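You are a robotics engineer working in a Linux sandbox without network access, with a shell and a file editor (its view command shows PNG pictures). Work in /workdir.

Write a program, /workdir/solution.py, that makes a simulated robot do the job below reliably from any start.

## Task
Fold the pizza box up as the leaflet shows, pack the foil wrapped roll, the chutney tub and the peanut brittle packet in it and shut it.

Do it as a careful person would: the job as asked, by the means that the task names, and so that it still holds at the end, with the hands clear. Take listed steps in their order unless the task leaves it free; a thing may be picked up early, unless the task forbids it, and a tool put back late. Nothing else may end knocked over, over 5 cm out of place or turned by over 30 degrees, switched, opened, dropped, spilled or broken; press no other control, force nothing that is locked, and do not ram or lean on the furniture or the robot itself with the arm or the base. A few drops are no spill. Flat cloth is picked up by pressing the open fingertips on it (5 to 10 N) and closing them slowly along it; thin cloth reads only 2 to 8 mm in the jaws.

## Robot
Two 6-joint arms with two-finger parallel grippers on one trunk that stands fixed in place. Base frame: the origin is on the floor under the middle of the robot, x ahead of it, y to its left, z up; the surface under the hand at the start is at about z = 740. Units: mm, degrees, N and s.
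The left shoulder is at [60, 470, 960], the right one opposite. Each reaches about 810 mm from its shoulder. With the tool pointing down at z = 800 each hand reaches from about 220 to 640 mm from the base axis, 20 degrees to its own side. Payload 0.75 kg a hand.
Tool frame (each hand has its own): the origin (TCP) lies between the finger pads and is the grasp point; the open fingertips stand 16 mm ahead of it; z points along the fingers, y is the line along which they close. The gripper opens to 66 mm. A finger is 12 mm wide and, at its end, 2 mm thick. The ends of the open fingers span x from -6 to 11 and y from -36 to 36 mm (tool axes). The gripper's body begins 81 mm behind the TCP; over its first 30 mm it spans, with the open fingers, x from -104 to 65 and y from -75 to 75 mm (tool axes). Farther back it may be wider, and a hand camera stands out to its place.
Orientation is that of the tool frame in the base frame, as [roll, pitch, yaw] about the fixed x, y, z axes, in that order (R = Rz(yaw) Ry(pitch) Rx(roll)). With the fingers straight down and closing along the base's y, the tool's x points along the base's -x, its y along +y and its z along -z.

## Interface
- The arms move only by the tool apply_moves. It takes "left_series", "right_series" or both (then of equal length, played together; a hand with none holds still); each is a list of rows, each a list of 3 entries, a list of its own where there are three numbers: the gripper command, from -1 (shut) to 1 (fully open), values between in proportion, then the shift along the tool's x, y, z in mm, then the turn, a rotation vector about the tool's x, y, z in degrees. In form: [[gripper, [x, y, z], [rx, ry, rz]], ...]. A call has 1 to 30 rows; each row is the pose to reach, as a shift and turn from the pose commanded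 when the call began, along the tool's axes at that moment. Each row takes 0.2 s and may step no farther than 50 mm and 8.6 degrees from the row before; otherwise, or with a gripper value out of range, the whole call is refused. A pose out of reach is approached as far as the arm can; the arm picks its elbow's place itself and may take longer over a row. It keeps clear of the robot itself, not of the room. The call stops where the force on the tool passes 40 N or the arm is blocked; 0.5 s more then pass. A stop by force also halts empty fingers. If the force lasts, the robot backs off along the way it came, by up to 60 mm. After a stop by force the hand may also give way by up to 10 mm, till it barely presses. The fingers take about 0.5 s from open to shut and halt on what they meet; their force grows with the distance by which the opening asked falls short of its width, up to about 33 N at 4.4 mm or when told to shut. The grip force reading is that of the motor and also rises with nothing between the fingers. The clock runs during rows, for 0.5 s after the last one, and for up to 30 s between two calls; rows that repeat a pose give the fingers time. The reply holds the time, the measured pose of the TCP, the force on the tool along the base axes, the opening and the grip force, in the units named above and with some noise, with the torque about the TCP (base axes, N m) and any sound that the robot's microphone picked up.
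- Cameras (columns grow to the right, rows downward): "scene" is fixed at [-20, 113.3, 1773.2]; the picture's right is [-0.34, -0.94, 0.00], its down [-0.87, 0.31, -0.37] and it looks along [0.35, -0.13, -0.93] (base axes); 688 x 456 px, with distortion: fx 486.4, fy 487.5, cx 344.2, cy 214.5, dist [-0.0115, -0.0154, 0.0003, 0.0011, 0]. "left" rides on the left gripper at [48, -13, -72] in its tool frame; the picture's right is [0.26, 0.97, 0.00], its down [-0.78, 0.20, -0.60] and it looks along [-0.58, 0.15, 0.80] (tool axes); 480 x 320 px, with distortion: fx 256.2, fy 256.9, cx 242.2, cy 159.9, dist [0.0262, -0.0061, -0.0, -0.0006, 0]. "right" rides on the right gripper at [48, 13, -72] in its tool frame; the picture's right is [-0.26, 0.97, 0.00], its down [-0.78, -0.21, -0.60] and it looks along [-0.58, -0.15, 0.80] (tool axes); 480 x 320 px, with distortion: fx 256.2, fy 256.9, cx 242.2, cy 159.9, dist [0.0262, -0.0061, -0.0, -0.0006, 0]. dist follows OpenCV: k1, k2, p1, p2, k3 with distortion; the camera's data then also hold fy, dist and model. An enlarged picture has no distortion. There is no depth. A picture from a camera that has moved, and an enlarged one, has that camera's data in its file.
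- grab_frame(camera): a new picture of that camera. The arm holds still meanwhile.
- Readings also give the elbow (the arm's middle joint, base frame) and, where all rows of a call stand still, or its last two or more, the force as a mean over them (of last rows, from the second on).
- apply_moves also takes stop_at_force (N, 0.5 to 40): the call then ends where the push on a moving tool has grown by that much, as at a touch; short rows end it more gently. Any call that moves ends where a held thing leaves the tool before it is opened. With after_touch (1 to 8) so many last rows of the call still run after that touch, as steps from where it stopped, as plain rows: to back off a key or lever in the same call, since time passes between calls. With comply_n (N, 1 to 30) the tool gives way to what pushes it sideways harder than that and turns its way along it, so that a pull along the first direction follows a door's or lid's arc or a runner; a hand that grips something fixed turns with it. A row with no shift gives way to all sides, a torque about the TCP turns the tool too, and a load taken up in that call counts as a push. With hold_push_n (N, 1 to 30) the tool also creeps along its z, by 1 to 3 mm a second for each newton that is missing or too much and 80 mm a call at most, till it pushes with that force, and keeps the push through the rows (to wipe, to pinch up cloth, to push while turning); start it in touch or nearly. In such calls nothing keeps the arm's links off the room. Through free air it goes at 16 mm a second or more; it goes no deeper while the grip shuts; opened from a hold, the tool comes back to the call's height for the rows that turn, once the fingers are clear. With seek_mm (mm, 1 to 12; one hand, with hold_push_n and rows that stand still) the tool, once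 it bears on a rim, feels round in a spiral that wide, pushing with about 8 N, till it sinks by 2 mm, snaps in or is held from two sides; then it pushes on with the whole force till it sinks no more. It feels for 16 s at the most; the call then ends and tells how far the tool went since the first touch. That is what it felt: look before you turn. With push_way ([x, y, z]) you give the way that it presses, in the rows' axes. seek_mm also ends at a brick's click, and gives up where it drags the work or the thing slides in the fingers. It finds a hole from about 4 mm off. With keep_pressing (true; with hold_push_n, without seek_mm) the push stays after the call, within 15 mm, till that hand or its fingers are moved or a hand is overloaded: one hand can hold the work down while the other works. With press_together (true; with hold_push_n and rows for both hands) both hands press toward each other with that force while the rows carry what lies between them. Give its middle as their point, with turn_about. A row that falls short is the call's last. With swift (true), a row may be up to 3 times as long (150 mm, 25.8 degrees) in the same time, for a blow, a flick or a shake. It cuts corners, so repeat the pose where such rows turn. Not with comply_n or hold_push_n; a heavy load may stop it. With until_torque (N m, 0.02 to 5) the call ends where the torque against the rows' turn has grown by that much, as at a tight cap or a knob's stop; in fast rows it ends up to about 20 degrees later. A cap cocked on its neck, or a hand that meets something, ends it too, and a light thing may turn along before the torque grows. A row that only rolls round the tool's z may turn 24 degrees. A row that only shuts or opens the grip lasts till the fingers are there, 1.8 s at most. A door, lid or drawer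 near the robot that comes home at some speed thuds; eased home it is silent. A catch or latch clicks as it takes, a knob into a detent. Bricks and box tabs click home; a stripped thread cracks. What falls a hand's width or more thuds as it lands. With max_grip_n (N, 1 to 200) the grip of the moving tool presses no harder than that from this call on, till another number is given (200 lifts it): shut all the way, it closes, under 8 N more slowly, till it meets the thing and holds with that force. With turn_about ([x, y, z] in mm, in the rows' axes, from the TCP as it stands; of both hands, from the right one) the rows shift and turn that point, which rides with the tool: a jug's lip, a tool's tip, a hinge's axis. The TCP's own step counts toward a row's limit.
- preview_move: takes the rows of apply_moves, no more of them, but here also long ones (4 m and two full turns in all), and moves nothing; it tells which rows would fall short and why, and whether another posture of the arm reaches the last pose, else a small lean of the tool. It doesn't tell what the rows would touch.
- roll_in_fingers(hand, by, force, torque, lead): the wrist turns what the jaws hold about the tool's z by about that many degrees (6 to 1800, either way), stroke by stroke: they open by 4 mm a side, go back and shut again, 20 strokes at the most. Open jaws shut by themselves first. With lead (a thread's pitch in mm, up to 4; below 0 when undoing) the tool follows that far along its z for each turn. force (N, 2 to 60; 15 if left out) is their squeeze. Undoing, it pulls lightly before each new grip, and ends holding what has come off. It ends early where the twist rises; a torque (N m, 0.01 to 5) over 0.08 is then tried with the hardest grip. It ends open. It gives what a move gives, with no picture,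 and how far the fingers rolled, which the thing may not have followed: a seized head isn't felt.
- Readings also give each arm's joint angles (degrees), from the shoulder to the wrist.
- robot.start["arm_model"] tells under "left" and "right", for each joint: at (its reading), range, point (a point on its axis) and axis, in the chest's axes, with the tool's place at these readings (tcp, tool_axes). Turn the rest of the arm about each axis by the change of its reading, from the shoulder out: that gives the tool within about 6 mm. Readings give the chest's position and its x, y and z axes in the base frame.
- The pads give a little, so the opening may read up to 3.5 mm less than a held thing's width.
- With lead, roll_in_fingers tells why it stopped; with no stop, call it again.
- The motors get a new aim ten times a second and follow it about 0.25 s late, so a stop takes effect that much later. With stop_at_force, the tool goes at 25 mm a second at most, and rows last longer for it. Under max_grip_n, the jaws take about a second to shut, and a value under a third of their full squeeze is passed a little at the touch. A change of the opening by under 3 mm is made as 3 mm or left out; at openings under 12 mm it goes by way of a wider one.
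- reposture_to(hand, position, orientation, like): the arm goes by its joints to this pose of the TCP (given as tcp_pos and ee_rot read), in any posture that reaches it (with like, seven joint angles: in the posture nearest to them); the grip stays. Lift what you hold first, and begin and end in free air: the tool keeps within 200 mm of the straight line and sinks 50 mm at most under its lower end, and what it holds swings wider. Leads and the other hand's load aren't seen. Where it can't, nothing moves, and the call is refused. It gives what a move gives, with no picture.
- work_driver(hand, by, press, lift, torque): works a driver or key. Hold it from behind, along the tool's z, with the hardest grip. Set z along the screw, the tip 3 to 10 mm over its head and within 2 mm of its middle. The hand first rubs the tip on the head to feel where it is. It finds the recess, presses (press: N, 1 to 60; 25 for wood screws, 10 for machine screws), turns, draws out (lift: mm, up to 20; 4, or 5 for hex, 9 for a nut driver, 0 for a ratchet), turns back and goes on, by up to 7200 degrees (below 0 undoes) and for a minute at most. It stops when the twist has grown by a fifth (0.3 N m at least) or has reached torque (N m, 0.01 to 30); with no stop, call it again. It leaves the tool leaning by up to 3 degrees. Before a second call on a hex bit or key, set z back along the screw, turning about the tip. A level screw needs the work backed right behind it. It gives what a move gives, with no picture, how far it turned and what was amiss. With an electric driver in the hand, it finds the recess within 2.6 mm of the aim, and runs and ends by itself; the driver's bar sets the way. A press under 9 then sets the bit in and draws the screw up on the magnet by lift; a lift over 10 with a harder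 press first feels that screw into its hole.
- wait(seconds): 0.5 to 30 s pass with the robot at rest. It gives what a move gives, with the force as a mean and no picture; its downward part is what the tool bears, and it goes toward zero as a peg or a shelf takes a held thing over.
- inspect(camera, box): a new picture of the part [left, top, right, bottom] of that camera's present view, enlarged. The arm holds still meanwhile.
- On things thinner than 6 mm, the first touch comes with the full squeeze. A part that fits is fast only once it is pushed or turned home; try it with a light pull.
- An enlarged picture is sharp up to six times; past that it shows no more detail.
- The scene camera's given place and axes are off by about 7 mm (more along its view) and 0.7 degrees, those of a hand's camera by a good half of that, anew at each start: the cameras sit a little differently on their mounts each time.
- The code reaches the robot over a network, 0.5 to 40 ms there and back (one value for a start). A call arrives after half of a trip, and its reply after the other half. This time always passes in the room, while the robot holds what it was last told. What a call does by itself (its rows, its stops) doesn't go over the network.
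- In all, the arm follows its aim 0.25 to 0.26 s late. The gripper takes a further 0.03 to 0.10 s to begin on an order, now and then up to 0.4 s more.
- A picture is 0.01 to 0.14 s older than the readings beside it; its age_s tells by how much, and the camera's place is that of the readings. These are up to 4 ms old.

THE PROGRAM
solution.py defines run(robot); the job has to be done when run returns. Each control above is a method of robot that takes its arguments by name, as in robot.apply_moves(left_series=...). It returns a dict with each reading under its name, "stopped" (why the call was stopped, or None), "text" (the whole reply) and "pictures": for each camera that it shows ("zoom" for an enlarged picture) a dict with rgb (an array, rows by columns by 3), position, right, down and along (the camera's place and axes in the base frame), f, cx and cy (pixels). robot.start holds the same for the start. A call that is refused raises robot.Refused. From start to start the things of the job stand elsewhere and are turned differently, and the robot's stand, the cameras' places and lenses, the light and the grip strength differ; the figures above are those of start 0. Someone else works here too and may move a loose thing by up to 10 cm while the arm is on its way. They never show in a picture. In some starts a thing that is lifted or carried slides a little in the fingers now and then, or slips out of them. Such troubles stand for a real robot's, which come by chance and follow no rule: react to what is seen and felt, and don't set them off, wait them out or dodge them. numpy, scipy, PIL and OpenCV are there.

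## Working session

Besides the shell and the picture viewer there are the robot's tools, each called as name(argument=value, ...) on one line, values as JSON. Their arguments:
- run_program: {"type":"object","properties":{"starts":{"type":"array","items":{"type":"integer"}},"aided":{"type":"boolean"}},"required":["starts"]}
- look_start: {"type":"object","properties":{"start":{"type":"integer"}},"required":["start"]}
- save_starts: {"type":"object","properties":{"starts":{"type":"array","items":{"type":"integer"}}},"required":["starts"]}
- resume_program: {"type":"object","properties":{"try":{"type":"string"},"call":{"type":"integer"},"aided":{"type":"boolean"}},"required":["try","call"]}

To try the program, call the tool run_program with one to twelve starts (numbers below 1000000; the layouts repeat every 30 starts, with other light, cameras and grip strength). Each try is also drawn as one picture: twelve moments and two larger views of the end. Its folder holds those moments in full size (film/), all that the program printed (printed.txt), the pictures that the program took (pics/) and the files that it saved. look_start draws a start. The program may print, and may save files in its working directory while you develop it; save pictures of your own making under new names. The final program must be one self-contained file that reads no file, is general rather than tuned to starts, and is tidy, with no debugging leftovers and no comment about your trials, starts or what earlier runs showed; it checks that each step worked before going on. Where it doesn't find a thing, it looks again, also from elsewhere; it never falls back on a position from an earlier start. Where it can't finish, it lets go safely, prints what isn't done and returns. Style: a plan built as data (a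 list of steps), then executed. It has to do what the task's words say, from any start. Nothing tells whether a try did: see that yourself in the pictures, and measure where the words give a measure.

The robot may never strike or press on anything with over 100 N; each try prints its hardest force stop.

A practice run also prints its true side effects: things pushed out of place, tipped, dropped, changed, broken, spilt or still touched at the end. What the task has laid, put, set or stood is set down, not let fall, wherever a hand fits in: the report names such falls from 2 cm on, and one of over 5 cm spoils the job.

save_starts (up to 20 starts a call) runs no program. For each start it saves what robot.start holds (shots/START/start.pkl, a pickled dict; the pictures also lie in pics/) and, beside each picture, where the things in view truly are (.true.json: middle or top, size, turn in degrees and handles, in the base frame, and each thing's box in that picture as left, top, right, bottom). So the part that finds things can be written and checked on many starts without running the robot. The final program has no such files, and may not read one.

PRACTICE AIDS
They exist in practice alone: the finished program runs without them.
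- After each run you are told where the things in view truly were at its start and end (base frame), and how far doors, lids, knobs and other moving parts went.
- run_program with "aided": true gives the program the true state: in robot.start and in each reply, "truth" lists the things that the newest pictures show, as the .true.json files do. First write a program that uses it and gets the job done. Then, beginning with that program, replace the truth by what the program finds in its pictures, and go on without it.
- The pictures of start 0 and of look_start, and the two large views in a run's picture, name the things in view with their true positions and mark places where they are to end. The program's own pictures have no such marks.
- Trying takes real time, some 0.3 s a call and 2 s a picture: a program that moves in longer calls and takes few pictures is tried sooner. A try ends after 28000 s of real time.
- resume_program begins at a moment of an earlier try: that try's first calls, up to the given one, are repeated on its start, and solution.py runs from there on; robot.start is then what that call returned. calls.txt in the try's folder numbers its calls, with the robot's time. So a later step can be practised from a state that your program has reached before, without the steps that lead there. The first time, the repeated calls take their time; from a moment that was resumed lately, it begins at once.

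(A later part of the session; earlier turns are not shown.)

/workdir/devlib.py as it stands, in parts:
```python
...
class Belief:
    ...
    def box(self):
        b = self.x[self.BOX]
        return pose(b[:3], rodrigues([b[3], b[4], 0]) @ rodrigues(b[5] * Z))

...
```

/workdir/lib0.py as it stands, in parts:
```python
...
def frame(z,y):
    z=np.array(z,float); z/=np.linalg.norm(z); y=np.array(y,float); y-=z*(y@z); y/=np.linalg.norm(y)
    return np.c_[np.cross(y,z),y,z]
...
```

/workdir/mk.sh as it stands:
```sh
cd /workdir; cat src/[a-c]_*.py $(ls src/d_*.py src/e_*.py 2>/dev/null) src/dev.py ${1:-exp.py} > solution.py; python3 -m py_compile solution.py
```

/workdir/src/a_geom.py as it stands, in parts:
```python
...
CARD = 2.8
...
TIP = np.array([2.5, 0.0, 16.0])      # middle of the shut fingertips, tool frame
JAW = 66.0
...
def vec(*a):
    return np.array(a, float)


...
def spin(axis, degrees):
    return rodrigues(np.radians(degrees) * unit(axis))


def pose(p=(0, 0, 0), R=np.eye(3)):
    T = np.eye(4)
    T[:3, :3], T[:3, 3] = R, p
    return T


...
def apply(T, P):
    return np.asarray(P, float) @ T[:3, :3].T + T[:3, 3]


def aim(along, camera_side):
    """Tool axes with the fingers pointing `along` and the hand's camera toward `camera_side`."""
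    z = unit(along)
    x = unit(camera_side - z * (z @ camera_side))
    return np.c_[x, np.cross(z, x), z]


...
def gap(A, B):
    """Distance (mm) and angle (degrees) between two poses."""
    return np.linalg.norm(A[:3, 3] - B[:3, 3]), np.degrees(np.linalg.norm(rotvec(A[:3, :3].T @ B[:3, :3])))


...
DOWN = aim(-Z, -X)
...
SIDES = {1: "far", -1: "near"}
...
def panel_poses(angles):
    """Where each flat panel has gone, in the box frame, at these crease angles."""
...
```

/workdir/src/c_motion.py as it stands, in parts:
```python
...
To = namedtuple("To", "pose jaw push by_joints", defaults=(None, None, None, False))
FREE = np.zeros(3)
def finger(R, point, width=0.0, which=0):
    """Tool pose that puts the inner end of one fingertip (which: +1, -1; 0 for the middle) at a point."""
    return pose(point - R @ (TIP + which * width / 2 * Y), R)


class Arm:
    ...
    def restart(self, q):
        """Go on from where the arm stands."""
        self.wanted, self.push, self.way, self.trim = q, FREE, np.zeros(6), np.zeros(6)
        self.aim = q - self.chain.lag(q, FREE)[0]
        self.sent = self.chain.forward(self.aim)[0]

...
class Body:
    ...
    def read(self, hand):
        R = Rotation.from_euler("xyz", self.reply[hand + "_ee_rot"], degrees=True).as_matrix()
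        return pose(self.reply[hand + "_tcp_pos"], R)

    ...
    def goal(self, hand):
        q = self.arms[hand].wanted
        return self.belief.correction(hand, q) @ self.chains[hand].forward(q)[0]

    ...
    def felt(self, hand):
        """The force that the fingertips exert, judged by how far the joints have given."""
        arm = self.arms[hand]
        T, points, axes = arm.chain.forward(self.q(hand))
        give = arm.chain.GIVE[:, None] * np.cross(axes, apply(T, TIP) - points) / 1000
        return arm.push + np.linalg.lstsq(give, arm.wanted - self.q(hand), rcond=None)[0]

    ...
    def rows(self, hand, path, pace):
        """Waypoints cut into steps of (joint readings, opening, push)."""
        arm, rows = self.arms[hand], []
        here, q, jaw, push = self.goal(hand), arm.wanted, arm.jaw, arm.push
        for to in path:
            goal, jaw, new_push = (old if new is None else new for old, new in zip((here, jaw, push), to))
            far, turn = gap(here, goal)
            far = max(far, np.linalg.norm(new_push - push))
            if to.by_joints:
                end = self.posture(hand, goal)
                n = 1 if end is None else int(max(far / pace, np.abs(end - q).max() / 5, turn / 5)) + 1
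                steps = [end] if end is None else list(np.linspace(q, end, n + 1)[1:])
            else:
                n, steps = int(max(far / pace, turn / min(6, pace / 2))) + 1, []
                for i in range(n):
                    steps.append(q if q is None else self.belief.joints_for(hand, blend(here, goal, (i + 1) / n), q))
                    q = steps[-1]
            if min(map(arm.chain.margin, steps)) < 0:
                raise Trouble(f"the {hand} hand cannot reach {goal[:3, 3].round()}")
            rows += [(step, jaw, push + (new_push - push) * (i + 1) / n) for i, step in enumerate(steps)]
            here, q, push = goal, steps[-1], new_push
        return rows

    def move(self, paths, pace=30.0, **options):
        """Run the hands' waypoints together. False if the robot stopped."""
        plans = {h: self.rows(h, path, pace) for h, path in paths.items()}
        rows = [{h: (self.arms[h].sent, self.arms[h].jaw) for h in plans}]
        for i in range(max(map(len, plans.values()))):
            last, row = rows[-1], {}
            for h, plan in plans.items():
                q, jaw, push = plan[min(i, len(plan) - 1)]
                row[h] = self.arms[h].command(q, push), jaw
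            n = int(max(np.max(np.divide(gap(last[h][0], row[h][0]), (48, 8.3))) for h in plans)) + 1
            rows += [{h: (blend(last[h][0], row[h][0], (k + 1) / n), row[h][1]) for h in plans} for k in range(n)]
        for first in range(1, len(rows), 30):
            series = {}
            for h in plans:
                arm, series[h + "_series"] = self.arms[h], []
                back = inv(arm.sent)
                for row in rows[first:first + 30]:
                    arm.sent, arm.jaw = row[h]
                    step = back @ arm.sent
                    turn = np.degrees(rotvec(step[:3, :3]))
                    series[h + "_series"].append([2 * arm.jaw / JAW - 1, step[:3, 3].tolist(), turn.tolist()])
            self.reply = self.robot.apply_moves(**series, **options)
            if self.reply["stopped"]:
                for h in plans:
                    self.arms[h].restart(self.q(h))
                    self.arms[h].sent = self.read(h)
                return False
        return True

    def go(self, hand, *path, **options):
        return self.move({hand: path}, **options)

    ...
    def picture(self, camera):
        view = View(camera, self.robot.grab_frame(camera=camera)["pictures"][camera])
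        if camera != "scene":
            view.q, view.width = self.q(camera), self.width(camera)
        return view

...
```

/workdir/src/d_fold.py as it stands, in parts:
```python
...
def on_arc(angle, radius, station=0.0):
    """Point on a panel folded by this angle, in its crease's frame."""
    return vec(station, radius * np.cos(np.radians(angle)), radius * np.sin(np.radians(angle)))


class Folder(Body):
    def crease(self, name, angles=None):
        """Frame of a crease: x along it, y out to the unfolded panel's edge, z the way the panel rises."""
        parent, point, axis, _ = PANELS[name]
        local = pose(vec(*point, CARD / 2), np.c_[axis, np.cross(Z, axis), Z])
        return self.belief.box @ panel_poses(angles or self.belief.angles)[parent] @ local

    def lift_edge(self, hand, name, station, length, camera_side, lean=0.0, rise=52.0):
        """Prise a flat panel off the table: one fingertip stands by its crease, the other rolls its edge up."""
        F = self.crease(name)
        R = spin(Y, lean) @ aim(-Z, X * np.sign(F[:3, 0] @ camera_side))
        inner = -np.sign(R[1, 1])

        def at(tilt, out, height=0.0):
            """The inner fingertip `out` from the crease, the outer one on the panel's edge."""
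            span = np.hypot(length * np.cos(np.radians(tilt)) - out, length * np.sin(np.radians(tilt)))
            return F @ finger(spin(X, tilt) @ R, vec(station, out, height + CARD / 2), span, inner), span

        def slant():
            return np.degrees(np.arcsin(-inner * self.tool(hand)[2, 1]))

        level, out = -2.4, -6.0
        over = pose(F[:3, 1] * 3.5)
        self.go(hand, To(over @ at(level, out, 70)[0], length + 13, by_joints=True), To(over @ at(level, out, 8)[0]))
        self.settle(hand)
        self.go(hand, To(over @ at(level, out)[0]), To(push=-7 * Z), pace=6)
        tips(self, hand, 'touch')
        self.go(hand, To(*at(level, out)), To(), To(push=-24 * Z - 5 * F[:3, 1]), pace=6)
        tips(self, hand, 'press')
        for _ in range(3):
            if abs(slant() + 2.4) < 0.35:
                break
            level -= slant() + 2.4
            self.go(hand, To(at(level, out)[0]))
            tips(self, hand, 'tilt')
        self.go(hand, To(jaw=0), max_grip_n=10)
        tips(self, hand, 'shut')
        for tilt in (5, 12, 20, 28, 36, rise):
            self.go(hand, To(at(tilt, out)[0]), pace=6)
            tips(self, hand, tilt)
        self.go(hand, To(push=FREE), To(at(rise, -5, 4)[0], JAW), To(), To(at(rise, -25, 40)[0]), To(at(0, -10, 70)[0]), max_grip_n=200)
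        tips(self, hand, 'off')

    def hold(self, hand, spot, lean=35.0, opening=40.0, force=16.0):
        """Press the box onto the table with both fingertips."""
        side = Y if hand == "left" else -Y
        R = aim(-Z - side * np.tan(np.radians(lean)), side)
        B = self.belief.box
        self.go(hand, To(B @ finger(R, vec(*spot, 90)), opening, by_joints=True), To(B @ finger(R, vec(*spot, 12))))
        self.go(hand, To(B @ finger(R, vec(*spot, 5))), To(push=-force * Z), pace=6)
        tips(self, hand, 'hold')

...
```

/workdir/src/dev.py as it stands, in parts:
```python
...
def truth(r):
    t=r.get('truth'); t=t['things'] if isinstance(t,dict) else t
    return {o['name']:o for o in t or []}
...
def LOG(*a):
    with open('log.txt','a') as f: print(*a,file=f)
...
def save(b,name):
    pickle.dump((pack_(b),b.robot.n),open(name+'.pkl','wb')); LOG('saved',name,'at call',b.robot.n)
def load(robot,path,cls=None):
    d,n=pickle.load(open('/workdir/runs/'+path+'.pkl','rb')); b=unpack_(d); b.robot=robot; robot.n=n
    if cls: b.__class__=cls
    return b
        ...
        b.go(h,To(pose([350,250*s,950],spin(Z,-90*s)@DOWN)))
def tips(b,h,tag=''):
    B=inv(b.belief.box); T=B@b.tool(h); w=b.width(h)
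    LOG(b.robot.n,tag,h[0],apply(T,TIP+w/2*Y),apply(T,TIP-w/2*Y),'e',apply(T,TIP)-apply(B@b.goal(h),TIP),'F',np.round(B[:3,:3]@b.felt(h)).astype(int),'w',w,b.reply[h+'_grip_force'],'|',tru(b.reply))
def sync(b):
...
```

View /workdir/tmp/a.png

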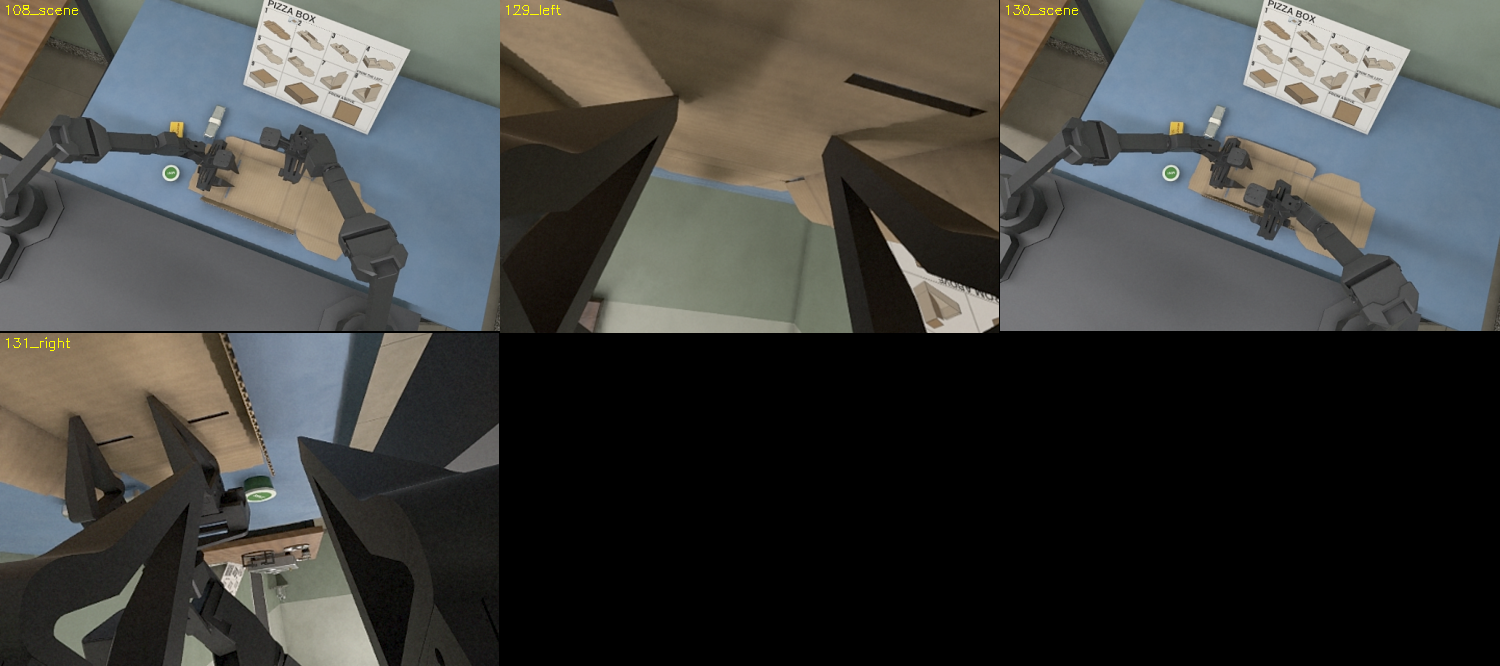

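```bash
cd /workdir && cat > exp.py <<'E'
def main(robot):
    import time
    b=load(robot,'021_start28/sides'); bel=b.belief; sync(b); h='right'
    b.go('left',To(push=FREE),To(pose(30*Z)@b.goal('left')))
    b.hold('left',(15,40),45,opening=60,force=24); sync(b)
    F=b.crease('near side'); R=spin(Y,-35)@aim(-Z,X*np.sign(F[:3,0]@-Y)); outer=np.sign(R[1,1])
    def at(a,r=40,up=0): return F@finger(R,on_arc(a,r,-15)+on_arc(a-90,2)+vec(0,0,up),40,outer)
    def ns(): return truth(b.reply)['pizza box right side']['now']
    b.go(h,To(at(45,46,60),40,by_joints=True),To(at(45,46)))
    for T in (0,3,6,12,30,60,180,480):
        b.go(h,*[To(at(a)) for a in (70,90,110,125,142)],pace=8); a0=ns(); t0=time.time()
        for i in range(int(np.ceil(T/30))): b.reply=robot.wait(seconds=min(T,30))
        a1=ns(); t1=time.time()
        b.go(h,*[To(at(a)) for a in (110,80,60)],pace=12); LOG(T,a0,a1,'rest',ns(),round(ns()/(max(a0,a1)-12),3),'real',round(t1-t0))
E
sh mk.sh
```

```text
(no output)
```

resume_program(try="021_start28", call=81, aided=true)

```text
start 28: the program ran to its end; ended at 983 s after 48 calls; force stops 0; side effects: snack box is still touched; picture: runs/025_start28/film.png
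truly, at the start (base frame, mm): pizza box middle [367.0, -97.0, 741.0], turned -177.0 degrees; foil wrapped roll middle [512.0, 101.0, 752.0], turned -179.0 degrees; pizza box inside top [367.0, -99.0, 743.0], turned -177.0 degrees; chutney tub middle [312.0, 158.0, 752.0], turned 116.0 degrees; peanut brittle packet middle [435.0, 197.0, 749.0], turned -162.0 degrees; pizza box right side middle [260.0, -103.0, 741.0], turned to -0.0 degrees (shut 90.0, open 0.0); pizza box back wall middle [374.0, -209.0, 741.0], turned to -0.0 degrees (shut 90.0, open 0.0); pizza box right back ear middle [267.0, -215.0, 741.0], turned to 0.0 degrees (shut 90.0, open 0.0); pizza box front wall middle [361.0, 15.0, 741.0], turned to -0.0 degrees (shut 90.0, open 0.0); pizza box left side middle [474.0, -91.0, 741.0], turned to -0.0 degrees (shut 90.0, open 0.0); pizza box right front ear middle [254.0, 9.0, 741.0], turned to -0.0 degrees (shut 90.0, open 0.0); pizza box wall top middle [359.0, 44.0, 741.0], turned to -0.0 degrees (shut 90.0, open 0.0); pizza box left back ear middle [480.0, -202.0, 741.0], turned to 0.0 degrees (shut 90.0, open 0.0); pizza box inner wall middle [357.0, 73.0, 741.0], turned to -0.0 degrees (shut 90.0, open 0.0); pizza box lid middle [380.0, -316.0, 741.0], turned to 0.0 degrees (shut 90.0, open 0.0); pizza box left front ear middle [467.0, 22.0, 741.0], turned to -0.0 degrees (shut 90.0, open 0.0)
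truly, at the end (base frame, mm): pizza box middle [370.0, -92.0, 741.0], turned -180.0 degrees; foil wrapped roll middle [512.0, 101.0, 752.0], turned -179.0 degrees; pizza box inside top [370.0, -94.0, 743.0], turned -180.0 degrees; chutney tub middle [312.0, 158.0, 752.0], turned 116.0 degrees; peanut brittle packet middle [435.0, 197.0, 749.0], turned -162.0 degrees; pizza box right side middle [285.0, -92.0, 767.0], turned to 81.0 degrees (shut 90.0, open 0.0); pizza box front wall middle [370.0, 20.0, 742.0], turned to 0.1 degrees (shut 90.0, open 0.0); pizza box right back ear middle [285.0, -204.0, 767.0], turned to -1.2 degrees (shut 90.0, open 0.0); pizza box left side middle [469.0, -92.0, 761.0], turned to 48.9 degrees (shut 90.0, open 0.0); pizza box wall top middle [370.0, 49.0, 742.0], turned to -0.1 degrees (shut 90.0, open 0.0); pizza box left front ear middle [469.0, 20.0, 761.0], turned to -0.1 degrees (shut 90.0, open 0.0); pizza box right front ear middle [284.0, 20.0, 767.0], turned to -1.2 degrees (shut 90.0, open 0.0); pizza box inner wall middle [370.0, 77.0, 742.0], turned to -0.1 degrees (shut 90.0, open 0.0); pizza box back wall middle [371.0, -204.0, 741.0], turned to 0.0 degrees (shut 90.0, open 0.0); pizza box left back ear middle [469.0, -204.0, 761.0], turned to -0.0 degrees (shut 90.0, open 0.0); pizza box right lid wing middle [274.0, -315.0, 742.0], turned to 0.0 degrees (shut 90.0, open 0.0)
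truly, parts that move: pizza box right side turns from 90 (shut) to 0 (open) degrees: -0 at the start, -0 to 136 on the way, 81 at the end; pizza box back wall turns from 90 (shut) to 0 (open) degrees: -0 at the start, -0 to 0.1 on the way, 0 at the end; pizza box right back ear turns from 90 (shut) to 0 (open) degrees: 0 at the start, -3.1 to 0.1 on the way, -1.2 at the end; pizza box front wall turns from 90 (shut) to 0 (open) degrees: -0 at the start, -0 to 0.6 on the way, 0.1 at the end; pizza box left side turns from 90 (shut) to 0 (open) degrees: -0 at the start, -0 to 49.7 on the way, 48.9 at the end; pizza box right front ear turns from 90 (shut) to 0 (open) degrees: -0 at the start, -3.1 to -0 on the way, -1.2 at the end; pizza box wall top turns from 90 (shut) to 0 (open) degrees: -0 at the start, -0.1 to -0 on the way, -0.1 at the end; pizza box left back ear turns from 90 (shut) to 0 (open) degrees: 0 at the start, 0 to 0 on the way, -0 at the end
```

```bash
cd /workdir && cat $(ls -d runs/* | tail -1)/log.txt | cut -c1-260
```

```text
84 hold l [42.6 33.1  5.3] [-17.5  33.4   5.4] e [-2.4 -6.7  0.4] F [ -8  25 -11] w 60.1 0.2 | box [366, -96, 741] 0 t0 ns=64 fs=50 front=1
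0 134.2 134.2 rest 68.3 0.559 real 0
3 134.3 134.9 rest 77.3 0.629 real 1
6 134.2 135.0 rest 80.0 0.65 real 2
12 134.4 135.3 rest 80.4 0.652 real 5
30 133.1 135.0 rest 80.4 0.654 real 11
60 134.6 136.0 rest 81.0 0.653 real 25
180 131.7 134.7 rest 81.0 0.66 real 72
480 133.4 134.9 rest 81.0 0.659 real 181
```

```bash
cd /workdir
python3 - <<'E'
s=open('src/d_fold.py').read()
s=s[:s.index("    def hold(self")]
s+='''    def leaning(self, hand, lean):
        """Tool axes in the box frame: jaws across the box, the hand leaning to its own side."""
        side = Y if hand == "left" else -Y
        return aim(-Z - side * np.tan(np.radians(lean)), side)

    def dwell(self, seconds=6.0):
        self.reply = self.robot.wait(seconds=seconds)

    def pin(self, hand, spot, lean=45.0, opening=60.0, force=24.0):
        """Press the box onto the table with both fingertips."""
        R, B = self.leaning(hand, lean), self.belief.box
        self.go(hand, To(B @ finger(R, vec(*spot, 90)), opening, by_joints=True), To(B @ finger(R, vec(*spot, 14))))
        self.go(hand, To(B @ finger(R, vec(*spot, 6))), To(push=-force * Z), pace=6)
        tips(self, hand, 'pin')

    def unpin(self, hand):
        self.go(hand, To(push=FREE), To(pose(10 * Z) @ self.goal(hand)), pace=8)
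        self.go(hand, To(pose(85 * Z) @ self.goal(hand)))

    def press_over(self, hand, name, station, length, end, R):
        """Fold a raised panel well past upright with one finger and let the crease set. R: box frame."""
        F = self.crease(name)
        R = F[:3, :3].T @ self.belief.box[:3, :3] @ R
        outer, start = np.sign(R[1, 1]), self.belief.angles[name]

        def at(angle, out=0.0, up=0.0):
            edge, jaw = on_arc(angle, length, station), np.interp(angle, (50, 90), (JAW, 36))
            tip = on_arc(angle, length - 11, station) if angle > 90 else edge - Z * np.clip(edge[2] - 4, 0, 11)
            return F @ finger(R, tip + on_arc(angle - 90, CARD / 2) + vec(0, out, up), jaw, outer), jaw

        self.go(hand, To(*at(start, 8, 70), by_joints=True), To(*at(start, 8)))
        tips(self, hand, 'start')
        self.go(hand, *[To(*at(angle)) for angle in np.arange(end, start, -6)[::-1]], pace=8)
        self.dwell()
        tips(self, hand, 'over')
        self.go(hand, *[To(*at(angle)) for angle in np.linspace(end, 80, 5)], To(*at(80, 6, 45)), pace=14)
        tips(self, hand, 'off')

    def fold_ear(self, hand, s):
        """One finger takes an ear round to the inside; then the jaws pinch it toward its side wall."""
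        e, B = (1 if hand == "left" else -1), self.belief.box
        R = self.leaning(hand, 25)
        inner = -s * np.sign(R[0, 1])
        root = apply(panel_poses(self.belief.angles)[SIDES[s] + " side"], (s * 106.5, e * 83.2, CARD / 2))

        def at(inward, out, jaw, up=0.0):
            return B @ finger(R, root + vec(-s * inward, e * out, up), jaw, inner), jaw

        self.go(hand, To(*at(-26, 32, 14, 60), by_joints=True), To(*at(-26, 32, 14)))
        tips(self, hand, 'start')
        self.go(hand, *[To(*at(*p)) for p in ((0, 34, 24), (20, 30, 50), (34, 12, 50), (37, -8, 50), (34, -28, 50),
                                              (27, -30, 29))], pace=9)
        self.dwell()
        tips(self, hand, 'pinch')
        self.go(hand, To(*at(42, -25, 54)), To(*at(42, -5, 54, 50)), pace=14)
        tips(self, hand, 'off')

    def roll_front(self, hand):
        """Roll the front wall up and over the ears; the jaws then close on the doubled wall."""
        B = self.belief.box

        def at(point, tilt, jaw):
            return B @ finger(spin(X, -tilt) @ DOWN, point, jaw, -1), jaw

        def on_wall(front, top, inner):
            return apply(panel_poses(dict(front=front, top=top, inner=inner))["inner"], (0, 174.3, -1.5))

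        self.go(hand, To(*at(vec(0, 204, 60), 30, 0), by_joints=True), To(*at(vec(0, 204, 4), 30, 0)))
        self.go(hand, To(*at(vec(0, 174, 2), 30, 0)), pace=8)
        tips(self, hand, 'under')
        for angles, tilt, jaw in (((0, 0, 25), 30, 0), ((25, 10, 30), 30, 0), ((50, 20, 35), 35, 0), ((75, 30, 38), 45, 44),
                                  ((88, 42, 45), 35, 42), ((90, 55, 55), 25, 40), ((90, 67, 67), 15, 32), ((90, 80, 80), 6, 20)):
            self.go(hand, To(*at(on_wall(*angles), tilt, jaw)), pace=8)
            tips(self, hand, angles)
        self.go(hand, To(at(on_wall(90, 90, 90), 0, 10)[0], 0), To(), To())
        tips(self, hand, 'shut')
        self.dwell(2)
        self.go(hand, To(jaw=30), To(), To(pose(70 * Z) @ self.goal(hand)))
        tips(self, hand, 'off')
'''
open('src/d_fold.py','w').write(s)
s=open('src/dev.py').read()
s=s.replace("""'F',np.round(B[:3,:3]@b.felt(h)).astype(int),""","").replace("LOG(b.robot.n,tag,h[0],apply(T,TIP+w/2*Y),apply(T,TIP-w/2*Y),'e',apply(T,TIP)-apply(B@b.goal(h),TIP),","LOG(b.robot.n,tag,h[0],I(apply(T,TIP+w/2*Y)),I(apply(T,TIP-w/2*Y)),'e',I(apply(T,TIP)-apply(B@b.goal(h),TIP)),")
s=s.replace("def tips(b,h","def I(v): return ','.join(str(int(round(x))) for x in v)\ndef tips(b,h")
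s=s.replace("""s=f"box {[int(v) for v in b['centre']]} {(b['yaw'])%360-180:.0f} t{b['tilt']} \"""","""s=f"{I(b['centre'])} {(b['yaw'])%360-180:.0f} t{b['tilt']} \"""")
open('src/dev.py','w').write(s)
E
cat > exp.py <<'E'
def main(robot):
    b=load(robot,'024_start28/sides'); bel=b.belief; sync(b); h='right'
    b.unpin('left'); b.pin('left',(-15,45)); sync(b)
    b.press_over(h,'far side',15,50.5,148,b.leaning(h,35)); sync(b)
    for s in (1,-1): b.fold_ear(h,s); sync(b)
    b.unpin('left'); b.go('left',To(pose(100*Y)@b.goal('left'))); b.pin('right',(0,-40)); sync(b)
    for s in (1,-1): b.fold_ear('left',s); sync(b)
    b.picture('scene'); b.picture('left')
    save(b,'ears')
    b.lift_edge('left','inner',0,47.7,-X); sync(b)
    save(b,'inner')
    b.roll_front('left')
    b.picture('scene'); b.picture('left'); b.picture('right')
    save(b,'front')
E
sh mk.sh
```

```text
(no output)
```

resume_program(try="024_start28", call=98, aided=true)

```text
start 28: the program ran to its end; ended at 437 s after 45 calls; force stops 1, the hardest at 40 N; side effects: snack box is still touched; snack box roll is still touched; snack box inner is still touched; picture: runs/026_start28/film.png
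truly, at the start (base frame, mm): pizza box middle [367.0, -97.0, 741.0], turned -177.0 degrees; foil wrapped roll middle [512.0, 101.0, 752.0], turned -179.0 degrees; pizza box inside top [367.0, -99.0, 743.0], turned -177.0 degrees; chutney tub middle [312.0, 158.0, 752.0], turned 116.0 degrees; peanut brittle packet middle [435.0, 197.0, 749.0], turned -162.0 degrees; pizza box right side middle [260.0, -103.0, 741.0], turned to -0.0 degrees (shut 90.0, open 0.0); pizza box back wall middle [374.0, -209.0, 741.0], turned to -0.0 degrees (shut 90.0, open 0.0); pizza box right back ear middle [267.0, -215.0, 741.0], turned to 0.0 degrees (shut 90.0, open 0.0); pizza box front wall middle [361.0, 15.0, 741.0], turned to -0.0 degrees (shut 90.0, open 0.0); pizza box left side middle [474.0, -91.0, 741.0], turned to -0.0 degrees (shut 90.0, open 0.0); pizza box right front ear middle [254.0, 9.0, 741.0], turned to -0.0 degrees (shut 90.0, open 0.0); pizza box wall top middle [359.0, 44.0, 741.0], turned to -0.0 degrees (shut 90.0, open 0.0); pizza box left back ear middle [480.0, -202.0, 741.0], turned to 0.0 degrees (shut 90.0, open 0.0); pizza box inner wall middle [357.0, 73.0, 741.0], turned to -0.0 degrees (shut 90.0, open 0.0); pizza box lid middle [380.0, -316.0, 741.0], turned to 0.0 degrees (shut 90.0, open 0.0); pizza box left front ear middle [467.0, 22.0, 741.0], turned to -0.0 degrees (shut 90.0, open 0.0)
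truly, at the end (base frame, mm): pizza box middle [397.0, -57.0, 741.0], turned -169.0 degrees; foil wrapped roll middle [512.0, 110.0, 752.0], turned 171.0 degrees; pizza box inside top [398.0, -59.0, 743.0], turned -169.0 degrees; chutney tub middle [312.0, 158.0, 752.0], turned 116.0 degrees; peanut brittle packet middle [435.0, 197.0, 749.0], turned -162.0 degrees; pizza box inner wall middle [367.0, 104.0, 759.0], turned to 30.4 degrees (shut 90.0, open 0.0); pizza box wall top middle [371.0, 82.0, 742.0], turned to 9.8 degrees (shut 90.0, open 0.0); pizza box front wall middle [377.0, 53.0, 741.0], turned to -0.2 degrees (shut 90.0, open 0.0); pizza box back wall middle [418.0, -168.0, 742.0], turned to 0.2 degrees (shut 90.0, open 0.0); pizza box left front ear middle [461.0, 69.0, 767.0], turned to 0.2 degrees (shut 90.0, open 0.0); pizza box right front ear middle [292.0, 38.0, 767.0], turned to -1.3 degrees (shut 90.0, open 0.0); pizza box right side middle [314.0, -73.0, 767.0], turned to 82.0 degrees (shut 90.0, open 0.0); pizza box right back ear middle [337.0, -182.0, 767.0], turned to 5.3 degrees (shut 90.0, open 0.0); pizza box left side middle [482.0, -41.0, 767.0], turned to 79.3 degrees (shut 90.0, open 0.0); pizza box left back ear middle [501.0, -151.0, 767.0], turned to 2.7 degrees (shut 90.0, open 0.0); pizza box lid middle [438.0, -273.0, 742.0], turned to -0.2 degrees (shut 90.0, open 0.0)
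truly, parts that move: pizza box right side turns from 90 (shut) to 0 (open) degrees: -0 at the start, -0 to 140.7 on the way, 82 at the end; pizza box back wall turns from 90 (shut) to 0 (open) degrees: -0 at the start, -2.6 to 0.2 on the way, 0.2 at the end; pizza box right back ear turns from 90 (shut) to 0 (open) degrees: 0 at the start, -11.5 to 8.9 on the way, 5.3 at the end; pizza box front wall turns from 90 (shut) to 0 (open) degrees: -0 at the start, -0.2 to 1.4 on the way, -0.2 at the end; pizza box left side turns from 90 (shut) to 0 (open) degrees: -0 at the start, -0 to 137 on the way, 79.3 at the end; pizza box right front ear turns from 90 (shut) to 0 (open) degrees: -0 at the start, -11.5 to -0 on the way, -1.3 at the end; pizza box wall top turns from 90 (shut) to 0 (open) degrees: -0 at the start, -0.1 to 12.8 on the way, 9.8 at the end; pizza box left back ear turns from 90 (shut) to 0 (open) degrees: 0 at the start, -4.9 to 16 on the way, 2.7 at the end
3, in move
    plans = {h: self.rows(h, path, pace) for h, path in paths.items()}
                ~~~~~~~~~^^^^^^^^^^^^^^^
  File "solution.py", line 596, in rows
    raise Trouble(f"the {hand} hand cannot reach {goal[:3, 3].round()}")
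<run_path>.Trouble: the left hand cannot reach [368.  86. 773.]
```

```bash
cd /workdir && cat $(ls -d runs/* | tail -1)/log.txt | cut -c1-260
```

```text
102 pin l 11,40,5 -49,41,5 e -4,-4,-1 w 60.1 0.1 | 367,-95,741 0 t0 ns=82 fs=49 nfe=-1 nbe=-1
103 start r 56,-17,30 122,-17,29 e -1,-2,2 w 65.9 0.0 | 367,-95,741 0 t0 ns=82 fs=49 nfe=-1 nbe=-1
105 over r 20,-18,31 56,-19,31 e 7,-4,7 w 35.7 1.5 | 367,-96,741 0 t0 ns=82 fs=137 nfe=-1 ffe=-5 nbe=-1 fbe=-5
106 off r 54,-15,85 97,-15,85 e 0,0,0 w 43.7 0.0 | 367,-96,741 0 t0 ns=82 fs=80 nfe=-1 ffe=-1 nbe=-1 fbe=-1
107 start r 113,-117,30 127,-117,30 e 1,-2,4 w 13.7 0.1 | 367,-96,741 0 t0 ns=82 fs=80 nfe=-1 ffe=-1 fbe=-1
109 pinch r 82,-85,29 110,-86,29 e 23,-32,3 w 28.1 0.1 | 368,-95,742 0 t1 ns=82 fs=105 front=1 back=-3 lid=2 nfe=-1 ffe=-1 fbe=16
110 off r 43,-78,76 97,-78,76 e 0,0,0 w 54.2 0.2 | 366,-96,741 -1 t0 ns=82 fs=80 front=1 nfe=-1 ffe=-1 nbe=-1 fbe=3
111 start r -125,-115,31 -110,-115,31 e 0,0,5 w 14.3 0.2 | 366,-96,741 -1 t0 ns=82 fs=80 front=1 nfe=-1 ffe=-1 nbe=-1
STOP 112 stopped in row 8 (right hand): the force on the tool passed its limit at 40 N (the readings are from after the stop); the commanded pose is now the measured one
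113 pinch r -103,-108,29 -53,-110,27 e -1,0,0 w 50.2 0.0 | 385,-82,741 5 t0 ns=94 fs=80 front=1 nfe=-1 ffe=-1 nbe=9
114 off r -96,-79,79 -41,-79,80 e 1,-1,3 w 54.2 0.0 | 395,-56,742 11 t0 ns=82 fs=79 nfe=-1 nbe=5 fbe=3
119 pin r -31,-43,6 28,-43,6 e -1,-3,0 w 59.8 0.0 | 395,-56,741 11 t0 ns=82 fs=79 nfe=-1 nbe=5 fbe=3
120 start l 137,107,55 123,107,55 e 11,-8,29 w 14.1 0.0 | 395,-56,741 11 t0 ns=82 fs=79 nfe=-1 nbe=5 fbe=3
122 pinch l 102,43,60 73,42,60 e 14,-11,34 w 29.2 0.2 | 395,-56,741 11 t0 ns=82 fs=79 nfe=-1 nbe=5 fbe=3
123 off l 112,72,105 58,70,105 e 14,-8,29 w 54.2 0.2 | 395,-56,741 11 t0 ns=82 fs=79 nfe=-1 nbe=5 fbe=3
124 start l -102,100,54 -116,100,54 e 9,-15,28 w 14.1 0.0 | 395,-56,741 11 t0 ns=82 fs=79 nfe=-1 nbe=5 fbe=3
126 pinch l -45,38,58 -75,37,58 e 12,-16,32 w 29.2 0.0 | 395,-56,741 11 t0 ns=82 fs=79 nfe=-1 nbe=5 fbe=3
127 off l -30,66,106 -84,64,106 e 13,-13,30 w 54.2 0.2 | 395,-56,741 11 t0 ns=82 fs=79 nfe=-1 nbe=5 fbe=3
saved ears at call 129
136 touch l -1,199,-1 -1,138,1 e -1,0,-2 w 61.1 0.0 | 395,-56,741 11 t0 ns=82 fs=79 nfe=-1 nbe=5 fbe=3
137 press l -1,192,-2 -1,138,0 e -1,0,-2 w 53.8 0.1 | 395,-56,741 11 t0 ns=82 fs=79 nfe=-1 nbe=5 fbe=3
138 shut l -1,192,-1 -1,139,0 e -1,0,-2 w 53.1 7.7 | 395,-56,741 11 t0 ns=82 fs=79 nfe=-1 nbe=5 fbe=3
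139 5 l -1,191,5 -1,139,1 e -1,0,-2 w 52.5 8.6 | 395,-56,741 11 t0 ns=82 fs=79 top=3 inner=5 nfe=-1 nbe=5 fbe=3
140 12 l -1,190,12 -1,139,1 e -1,0,-2 w 52.3 9.5 | 395,-56,741 11 t0 ns=82 fs=79 top=7 inner=9 nfe=-1 nbe=5 fbe=3
141 20 l -1,188,20 -1,139,1 e -1,0,-2 w 52.1 9.0 | 395,-56,741 11 t0 ns=82 fs=79 top=11 inner=14 nfe=-1 nbe=5 fbe=3
142 28 l 0,184,26 0,139,1 e 0,0,-2 w 51.9 7.5 | 396,-56,741 11 t0 ns=82 fs=79 top=13 inner=21 nfe=-1 nbe=5 fbe=3
143 36 l 3,179,31 4,142,3 e 3,1,-2 w 46.8 9.4 | 397,-57,741 11 t0 ns=82 fs=79 top=10 inner=30 nfe=-1 nbe=5 fbe=3
Traceback (most recent call last):
  File "solution.py", line 843, in run
    try: main(r)
         ~~~~^^^
  File "solution.py", line 879, in main
    b.lift_edge('left','inner',0,47.7,-X); sync(b)
    ~~~~~~~~~~~^^^^^^^^^^^^^^^^^^^^^^^^^^
  File "solution.py", line 702, in lift_edge
    self.go(hand, To(at(tilt, out)[0]), pace=6)
    ~~~~~~~^^^^^^^^^^^^^^^^^^^^^^^^^^^^^^^^^^^^
  File "solution.py", line 631, in go
    return self.move({hand: path}, **options)
           ~~~~~~~~~^^^^^^^^^^^^^^^^^^^^^^^^^
  File "solution.py", line 603, in move
    plans = {h: self.rows(h, path, pace) for h, path in paths.items()}
                ~~~~~~~~~^^^^^^^^^^^^^^^
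  File "solution.py", line 596, in rows
    raise Trouble(f"the {hand} hand cannot reach {goal[:3, 3].round()}")
<run_path>.Trouble: the left hand cannot reach [368.  86. 773.]
```

```bash
cd /workdir
python3 - <<'E'
s=open('src/c_motion.py').read()
s=s.replace('''                for h in plans:
                    self.arms[h].restart(self.q(h))
                    self.arms[h].sent = self.read(h)''','''                for h, arm in self.arms.items():
                    arm.restart(self.q(h))
                    arm.sent = self.read(h)''')
s=s.replace('''            goal, jaw, new_push = (old if new is None else new for old, new in zip((here, jaw, push), to))
            far, turn = gap(here, goal)
            far = max(far, np.linalg.norm(new_push - push))
''','''            goal, new_jaw, new_push = (old if new is None else new for old, new in zip((here, jaw, push), to))
            far, turn = gap(here, goal)
            far = max(far, np.linalg.norm(new_push - push))
''')
s=s.replace('''            rows += [(step, jaw, push + (new_push - push) * (i + 1) / n) for i, step in enumerate(steps)]
            here, q, push = goal, steps[-1], new_push''','''            shares = np.arange(1, n + 1) / n
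            rows += [(step, jaw + (new_jaw - jaw) * t, push + (new_push - push) * t) for step, t in zip(steps, shares)]
            here, q, jaw, push = goal, steps[-1], new_jaw, new_push''')
s=s.replace("2 * arm.jaw / JAW - 1, step","float(np.clip(2 * arm.jaw / JAW - 1, -1, 1)), step")
open('src/c_motion.py','w').write(s)
s=open('src/d_fold.py').read()
a=s.index("    def fold_ear"); b=s.index("    def roll_front")
s=s[:a]+'''    def fold_ear(self, hand, s):
        """The outer finger turns an ear in, low down; the inner one takes over and the jaws pinch it to its wall."""
        e, B = (1 if hand == "left" else -1), self.belief.box
        R = self.leaning(hand, 25)
        root = apply(panel_poses(self.belief.angles)[SIDES[s] + " side"], (s * 93, e * 83.2, CARD / 2))

        def at(outer, inner, out, up=0.0):
            return B @ finger(R, root + vec(-s * (outer + inner) / 2, e * out, up)), inner - outer

        self.go(hand, To(*at(-15, 35, 33, 70), by_joints=True), To(*at(-15, 35, 33)))
        tips(self, hand, 'start')
        for p in ((10, 60, 34), (25, 75, 26), (31, 75, 12), (26, 40, 12), (-14, 38, 12), (-13, 38, -8), (-12, 35, -28), (-3, 26, -30)):
            self.go(hand, To(*at(*p)), pace=7)
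            tips(self, hand, p)
        self.dwell()
        tips(self, hand, 'pinch')
        self.go(hand, To(*at(-12, 45, -25)), To(*at(-12, 45, 0, 60)), pace=14)
        tips(self, hand, 'off')

'''+s[b:]
s=s.replace("def lift_edge(self, hand, name, station, length, camera_side, lean=0.0, rise=52.0):","def lift_edge(self, hand, name, station, length, camera_side, lean=0.0, rise=52.0, out=-6.0):").replace("level, out = -2.4, -6.0","level = -2.4").replace("for tilt in (5, 12, 20, 28, 36, rise):","for tilt in (12, 24, rise):")
open('src/d_fold.py','w').write(s)
E
cat > exp.py <<'E'
def main(robot):
    b=load(robot,'024_start28/sides'); bel=b.belief; sync(b); h='right'
    b.unpin('left'); b.pin('left',(-15,45)); sync(b)
    b.press_over(h,'far side',15,50.5,148,b.leaning(h,35)); sync(b)
    save(b,'sides')
    for s in (1,-1): b.fold_ear(h,s); sync(b)
    b.picture('scene'); save(b,'ears')
E
sh mk.sh
```

```text
(no output)
```

resume_program(try="024_start28", call=98, aided=true)

```text
start 28: the program ran to its end; ended at 393 s after 31 calls; force stops 1, the hardest at 40 N; side effects: snack box is still touched; picture: runs/027_start28/film.png
truly, at the start (base frame, mm): pizza box middle [367.0, -97.0, 741.0], turned -177.0 degrees; foil wrapped roll middle [512.0, 101.0, 752.0], turned -179.0 degrees; pizza box inside top [367.0, -99.0, 743.0], turned -177.0 degrees; chutney tub middle [312.0, 158.0, 752.0], turned 116.0 degrees; peanut brittle packet middle [435.0, 197.0, 749.0], turned -162.0 degrees; pizza box right side middle [260.0, -103.0, 741.0], turned to -0.0 degrees (shut 90.0, open 0.0); pizza box back wall middle [374.0, -209.0, 741.0], turned to -0.0 degrees (shut 90.0, open 0.0); pizza box right back ear middle [267.0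, -215.0, 741.0], turned to 0.0 degrees (shut 90.0, open 0.0); pizza box front wall middle [361.0, 15.0, 741.0], turned to -0.0 degrees (shut 90.0, open 0.0); pizza box left side middle [474.0, -91.0, 741.0], turned to -0.0 degrees (shut 90.0, open 0.0); pizza box right front ear middle [254.0, 9.0, 741.0], turned to -0.0 degrees (shut 90.0, open 0.0); pizza box wall top middle [359.0, 44.0, 741.0], turned to -0.0 degrees (shut 90.0, open 0.0); pizza box left back ear middle [480.0, -202.0, 741.0], turned to 0.0 degrees (shut 90.0, open 0.0); pizza box inner wall middle [357.0, 73.0, 741.0], turned to -0.0 degrees (shut 90.0, open 0.0); pizza box lid middle [380.0, -316.0, 741.0], turned to 0.0 degrees (shut 90.0, open 0.0); pizza box left front ear middle [467.0, 22.0, 741.0], turned to -0.0 degrees (shut 90.0, open 0.0)
truly, at the end (base frame, mm): pizza box middle [377.0, -75.0, 741.0], turned 180.0 degrees; foil wrapped roll middle [512.0, 101.0, 752.0], turned -179.0 degrees; pizza box inside top [377.0, -77.0, 743.0], turned 180.0 degrees; chutney tub middle [312.0, 158.0, 752.0], turned 116.0 degrees; peanut brittle packet middle [435.0, 197.0, 749.0], turned -162.0 degrees; pizza box right back ear middle [309.0, -180.0, 769.0], turned to 39.5 degrees (shut 90.0, open 0.0); pizza box right side middle [291.0, -75.0, 767.0], turned to 81.4 degrees (shut 90.0, open 0.0); pizza box front wall middle [377.0, 37.0, 742.0], turned to 0.1 degrees (shut 90.0, open 0.0); pizza box right front ear middle [291.0, 37.0, 767.0], turned to -0.6 degrees (shut 90.0, open 0.0); pizza box back wall middle [376.0, -187.0, 742.0], turned to 0.0 degrees (shut 90.0, open 0.0); pizza box wall top middle [377.0, 66.0, 742.0], turned to -0.1 degrees (shut 90.0, open 0.0); pizza box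 left side middle [463.0, -75.0, 767.0], turned to 79.6 degrees (shut 90.0, open 0.0); pizza box left front ear middle [463.0, 37.0, 767.0], turned to -0.9 degrees (shut 90.0, open 0.0); pizza box inner wall middle [377.0, 94.0, 742.0], turned to -0.1 degrees (shut 90.0, open 0.0); pizza box left back ear middle [444.0, -180.0, 770.0], turned to 40.4 degrees (shut 90.0, open 0.0); pizza box right lid wing middle [279.0, -298.0, 742.0], turned to 0.0 degrees (shut 90.0, open 0.0)
truly, parts that move: pizza box right side turns from 90 (shut) to 0 (open) degrees: -0 at the start, -0 to 85.3 on the way, 81.4 at the end; pizza box back wall turns from 90 (shut) to 0 (open) degrees: -0 at the start, -0 to 0.1 on the way, 0 at the end; pizza box right back ear turns from 90 (shut) to 0 (open) degrees: 0 at the start, -0.6 to 77.6 on the way, 39.5 at the end; pizza box front wall turns from 90 (shut) to 0 (open) degrees: -0 at the start, -0 to 0.3 on the way, 0.1 at the end; pizza box left side turns from 90 (shut) to 0 (open) degrees: -0 at the start, -0 to 136.6 on the way, 79.6 at the end; pizza box right front ear turns from 90 (shut) to 0 (open) degrees: -0 at the start, -0.6 to -0 on the way, -0.6 at the end; pizza box wall top turns from 90 (shut) to 0 (open) degrees: -0 at the start, -0.1 to -0 on the way, -0.1 at the end; pizza box left back ear turns from 90 (shut) to 0 (open) degrees: 0 at the start, -4.1 to 83.8 on the way, 40.4 at the end
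```

```bash
cd /workdir && cat $(ls -d runs/* | tail -1)/log.txt | cut -c1-260
```

```text
102 pin l 11,41,6 -49,41,6 e -4,-4,0 w 60.1 0.5 | 367,-95,741 0 t0 ns=82 fs=49 nfe=-1 nbe=-1
103 start r 54,-17,28 120,-17,27 e -4,-2,0 w 65.9 0.0 | 367,-95,741 0 t0 ns=82 fs=49 nfe=-1 nbe=-1
105 over r 18,-17,31 56,-17,31 e 6,-2,8 w 37.4 0.9 | 367,-95,741 0 t0 ns=82 fs=137 nfe=-1 ffe=-4 nbe=-1 fbe=-4
106 off r 54,-16,83 97,-16,83 e -1,-1,-2 w 43.3 0.1 | 367,-95,741 0 t0 ns=82 fs=80 nfe=-1 ffe=-1 nbe=-1 fbe=-1
saved sides at call 106
107 start r 47,-117,14 97,-116,14 e -1,0,1 w 50.4 0.0 | 367,-95,741 0 t0 ns=82 fs=80 nfe=-1 ffe=-1 fbe=-1
108 (10, 60, 34) r 25,-117,15 76,-117,15 e 2,0,2 w 50.4 0.5 | 367,-95,741 0 t0 ns=82 fs=84 nfe=-1 ffe=-1 fbe=19
109 (25, 75, 26) r 11,-111,16 61,-112,16 e 3,-2,3 w 50.4 1.0 | 367,-95,741 0 t0 ns=82 fs=84 nfe=-1 ffe=-1 nbe=-1 fbe=48
110 (31, 75, 12) r 7,-98,13 52,-98,13 e -1,-3,0 w 44.5 0.3 | 367,-95,741 0 t0 ns=82 fs=84 nfe=-1 ffe=-1 nbe=-1 fbe=77
111 (26, 40, 12) r 31,-93,11 46,-93,11 e -12,2,-1 w 15.3 2.9 | 370,-94,741 1 t0 ns=82 fs=82 nfe=-1 ffe=-1 nbe=-1 fbe=84
112 (-14, 38, 12) r 43,-96,14 95,-96,14 e -2,-1,1 w 52.5 0.0 | 371,-94,741 1 t0 ns=82 fs=77 nfe=-1 ffe=-1 fbe=41
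113 (-13, 38, -8) r 45,-81,13 97,-82,13 e 0,-6,0 w 52.5 0.0 | 371,-94,741 1 t0 ns=82 fs=75 nfe=-1 ffe=-1 fbe=41
114 (-12, 35, -28) r 57,-77,11 105,-80,9 e 9,-24,-3 w 48.5 0.1 | 371,-94,741 2 t0 ns=82 fs=67 nfe=-1 ffe=-1 fbe=41
115 (-3, 26, -30) r 61,-60,14 90,-61,14 e 3,-7,1 w 28.8 1.1 | 371,-94,741 2 t0 ns=82 fs=91 nfe=-1 ffe=-1 nbe=-1 fbe=41
116 pinch r 60,-58,14 89,-58,14 e 3,-5,1 w 28.8 0.8 | 371,-94,741 2 t0 ns=82 fs=91 nfe=-1 ffe=-1 nbe=-1 fbe=41
117 off r 37,-84,72 94,-84,71 e -2,-1,-1 w 56.7 0.1 | 371,-94,741 1 t0 ns=82 fs=80 nfe=-1 ffe=-1 nbe=-1 fbe=40
118 start r -101,-115,16 -50,-115,15 e -2,1,3 w 50.6 0.1 | 371,-94,741 1 t0 ns=82 fs=80 nfe=-1 ffe=-1 nbe=-1
119 (10, 60, 34) r -79,-117,14 -28,-116,13 e -5,1,0 w 50.8 0.5 | 371,-94,741 1 t0 ns=84 fs=80 nfe=-1 ffe=-1 nbe=10
120 (25, 75, 26) r -63,-109,13 -12,-109,12 e -5,0,0 w 51.0 1.2 | 371,-94,741 1 t0 ns=85 fs=80 nfe=-1 ffe=-1 nbe=45 fbe=40
121 (31, 75, 12) r -54,-96,14 -11,-96,13 e -2,-1,1 w 43.0 0.3 | 371,-94,741 1 t0 ns=84 fs=80 nfe=-1 ffe=-1 nbe=78 fbe=40
STOP 122 stopped in row 3 (left hand): the force on the tool passed its limit at 40 N (the readings are from after the stop); the commanded pose is now the measured one
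122 (26, 40, 12) r -42,-100,16 -28,-100,16 e 0,0,0 w 14.3 0.0 | 370,-92,742 0 t0 ns=79 fs=80 nfe=-1 ffe=-1 nbe=74 fbe=40
123 (-14, 38, 12) r -94,-92,15 -42,-91,16 e 3,4,3 w 51.7 0.1 | 376,-75,742 0 t0 ns=79 fs=80 nfe=-1 ffe=-1 nbe=40 fbe=40
124 (-13, 38, -8) r -94,-72,15 -43,-72,15 e 2,3,2 w 51.7 0.1 | 376,-75,742 0 t0 ns=79 fs=80 nfe=-1 ffe=-1 nbe=40 fbe=40
125 (-12, 35, -28) r -92,-52,16 -43,-52,17 e 4,3,3 w 48.5 0.0 | 376,-75,742 0 t0 ns=79 fs=80 nfe=-1 ffe=-1 nbe=40 fbe=40
126 (-3, 26, -30) r -82,-50,16 -53,-49,16 e 4,4,3 w 28.8 0.3 | 376,-75,741 0 t0 ns=81 fs=80 nfe=-1 ffe=-1 nbe=40 fbe=40
127 pinch r -82,-48,15 -53,-48,16 e 4,5,3 w 28.8 1.2 | 377,-75,741 0 t0 ns=81 fs=80 nfe=-1 ffe=-1 nbe=40 fbe=40
128 off r -91,-81,74 -35,-81,75 e 4,3,2 w 56.7 0.1 | 377,-75,741 0 t0 ns=81 fs=80 nfe=-1 ffe=-1 nbe=40 fbe=40
saved ears at call 129
```

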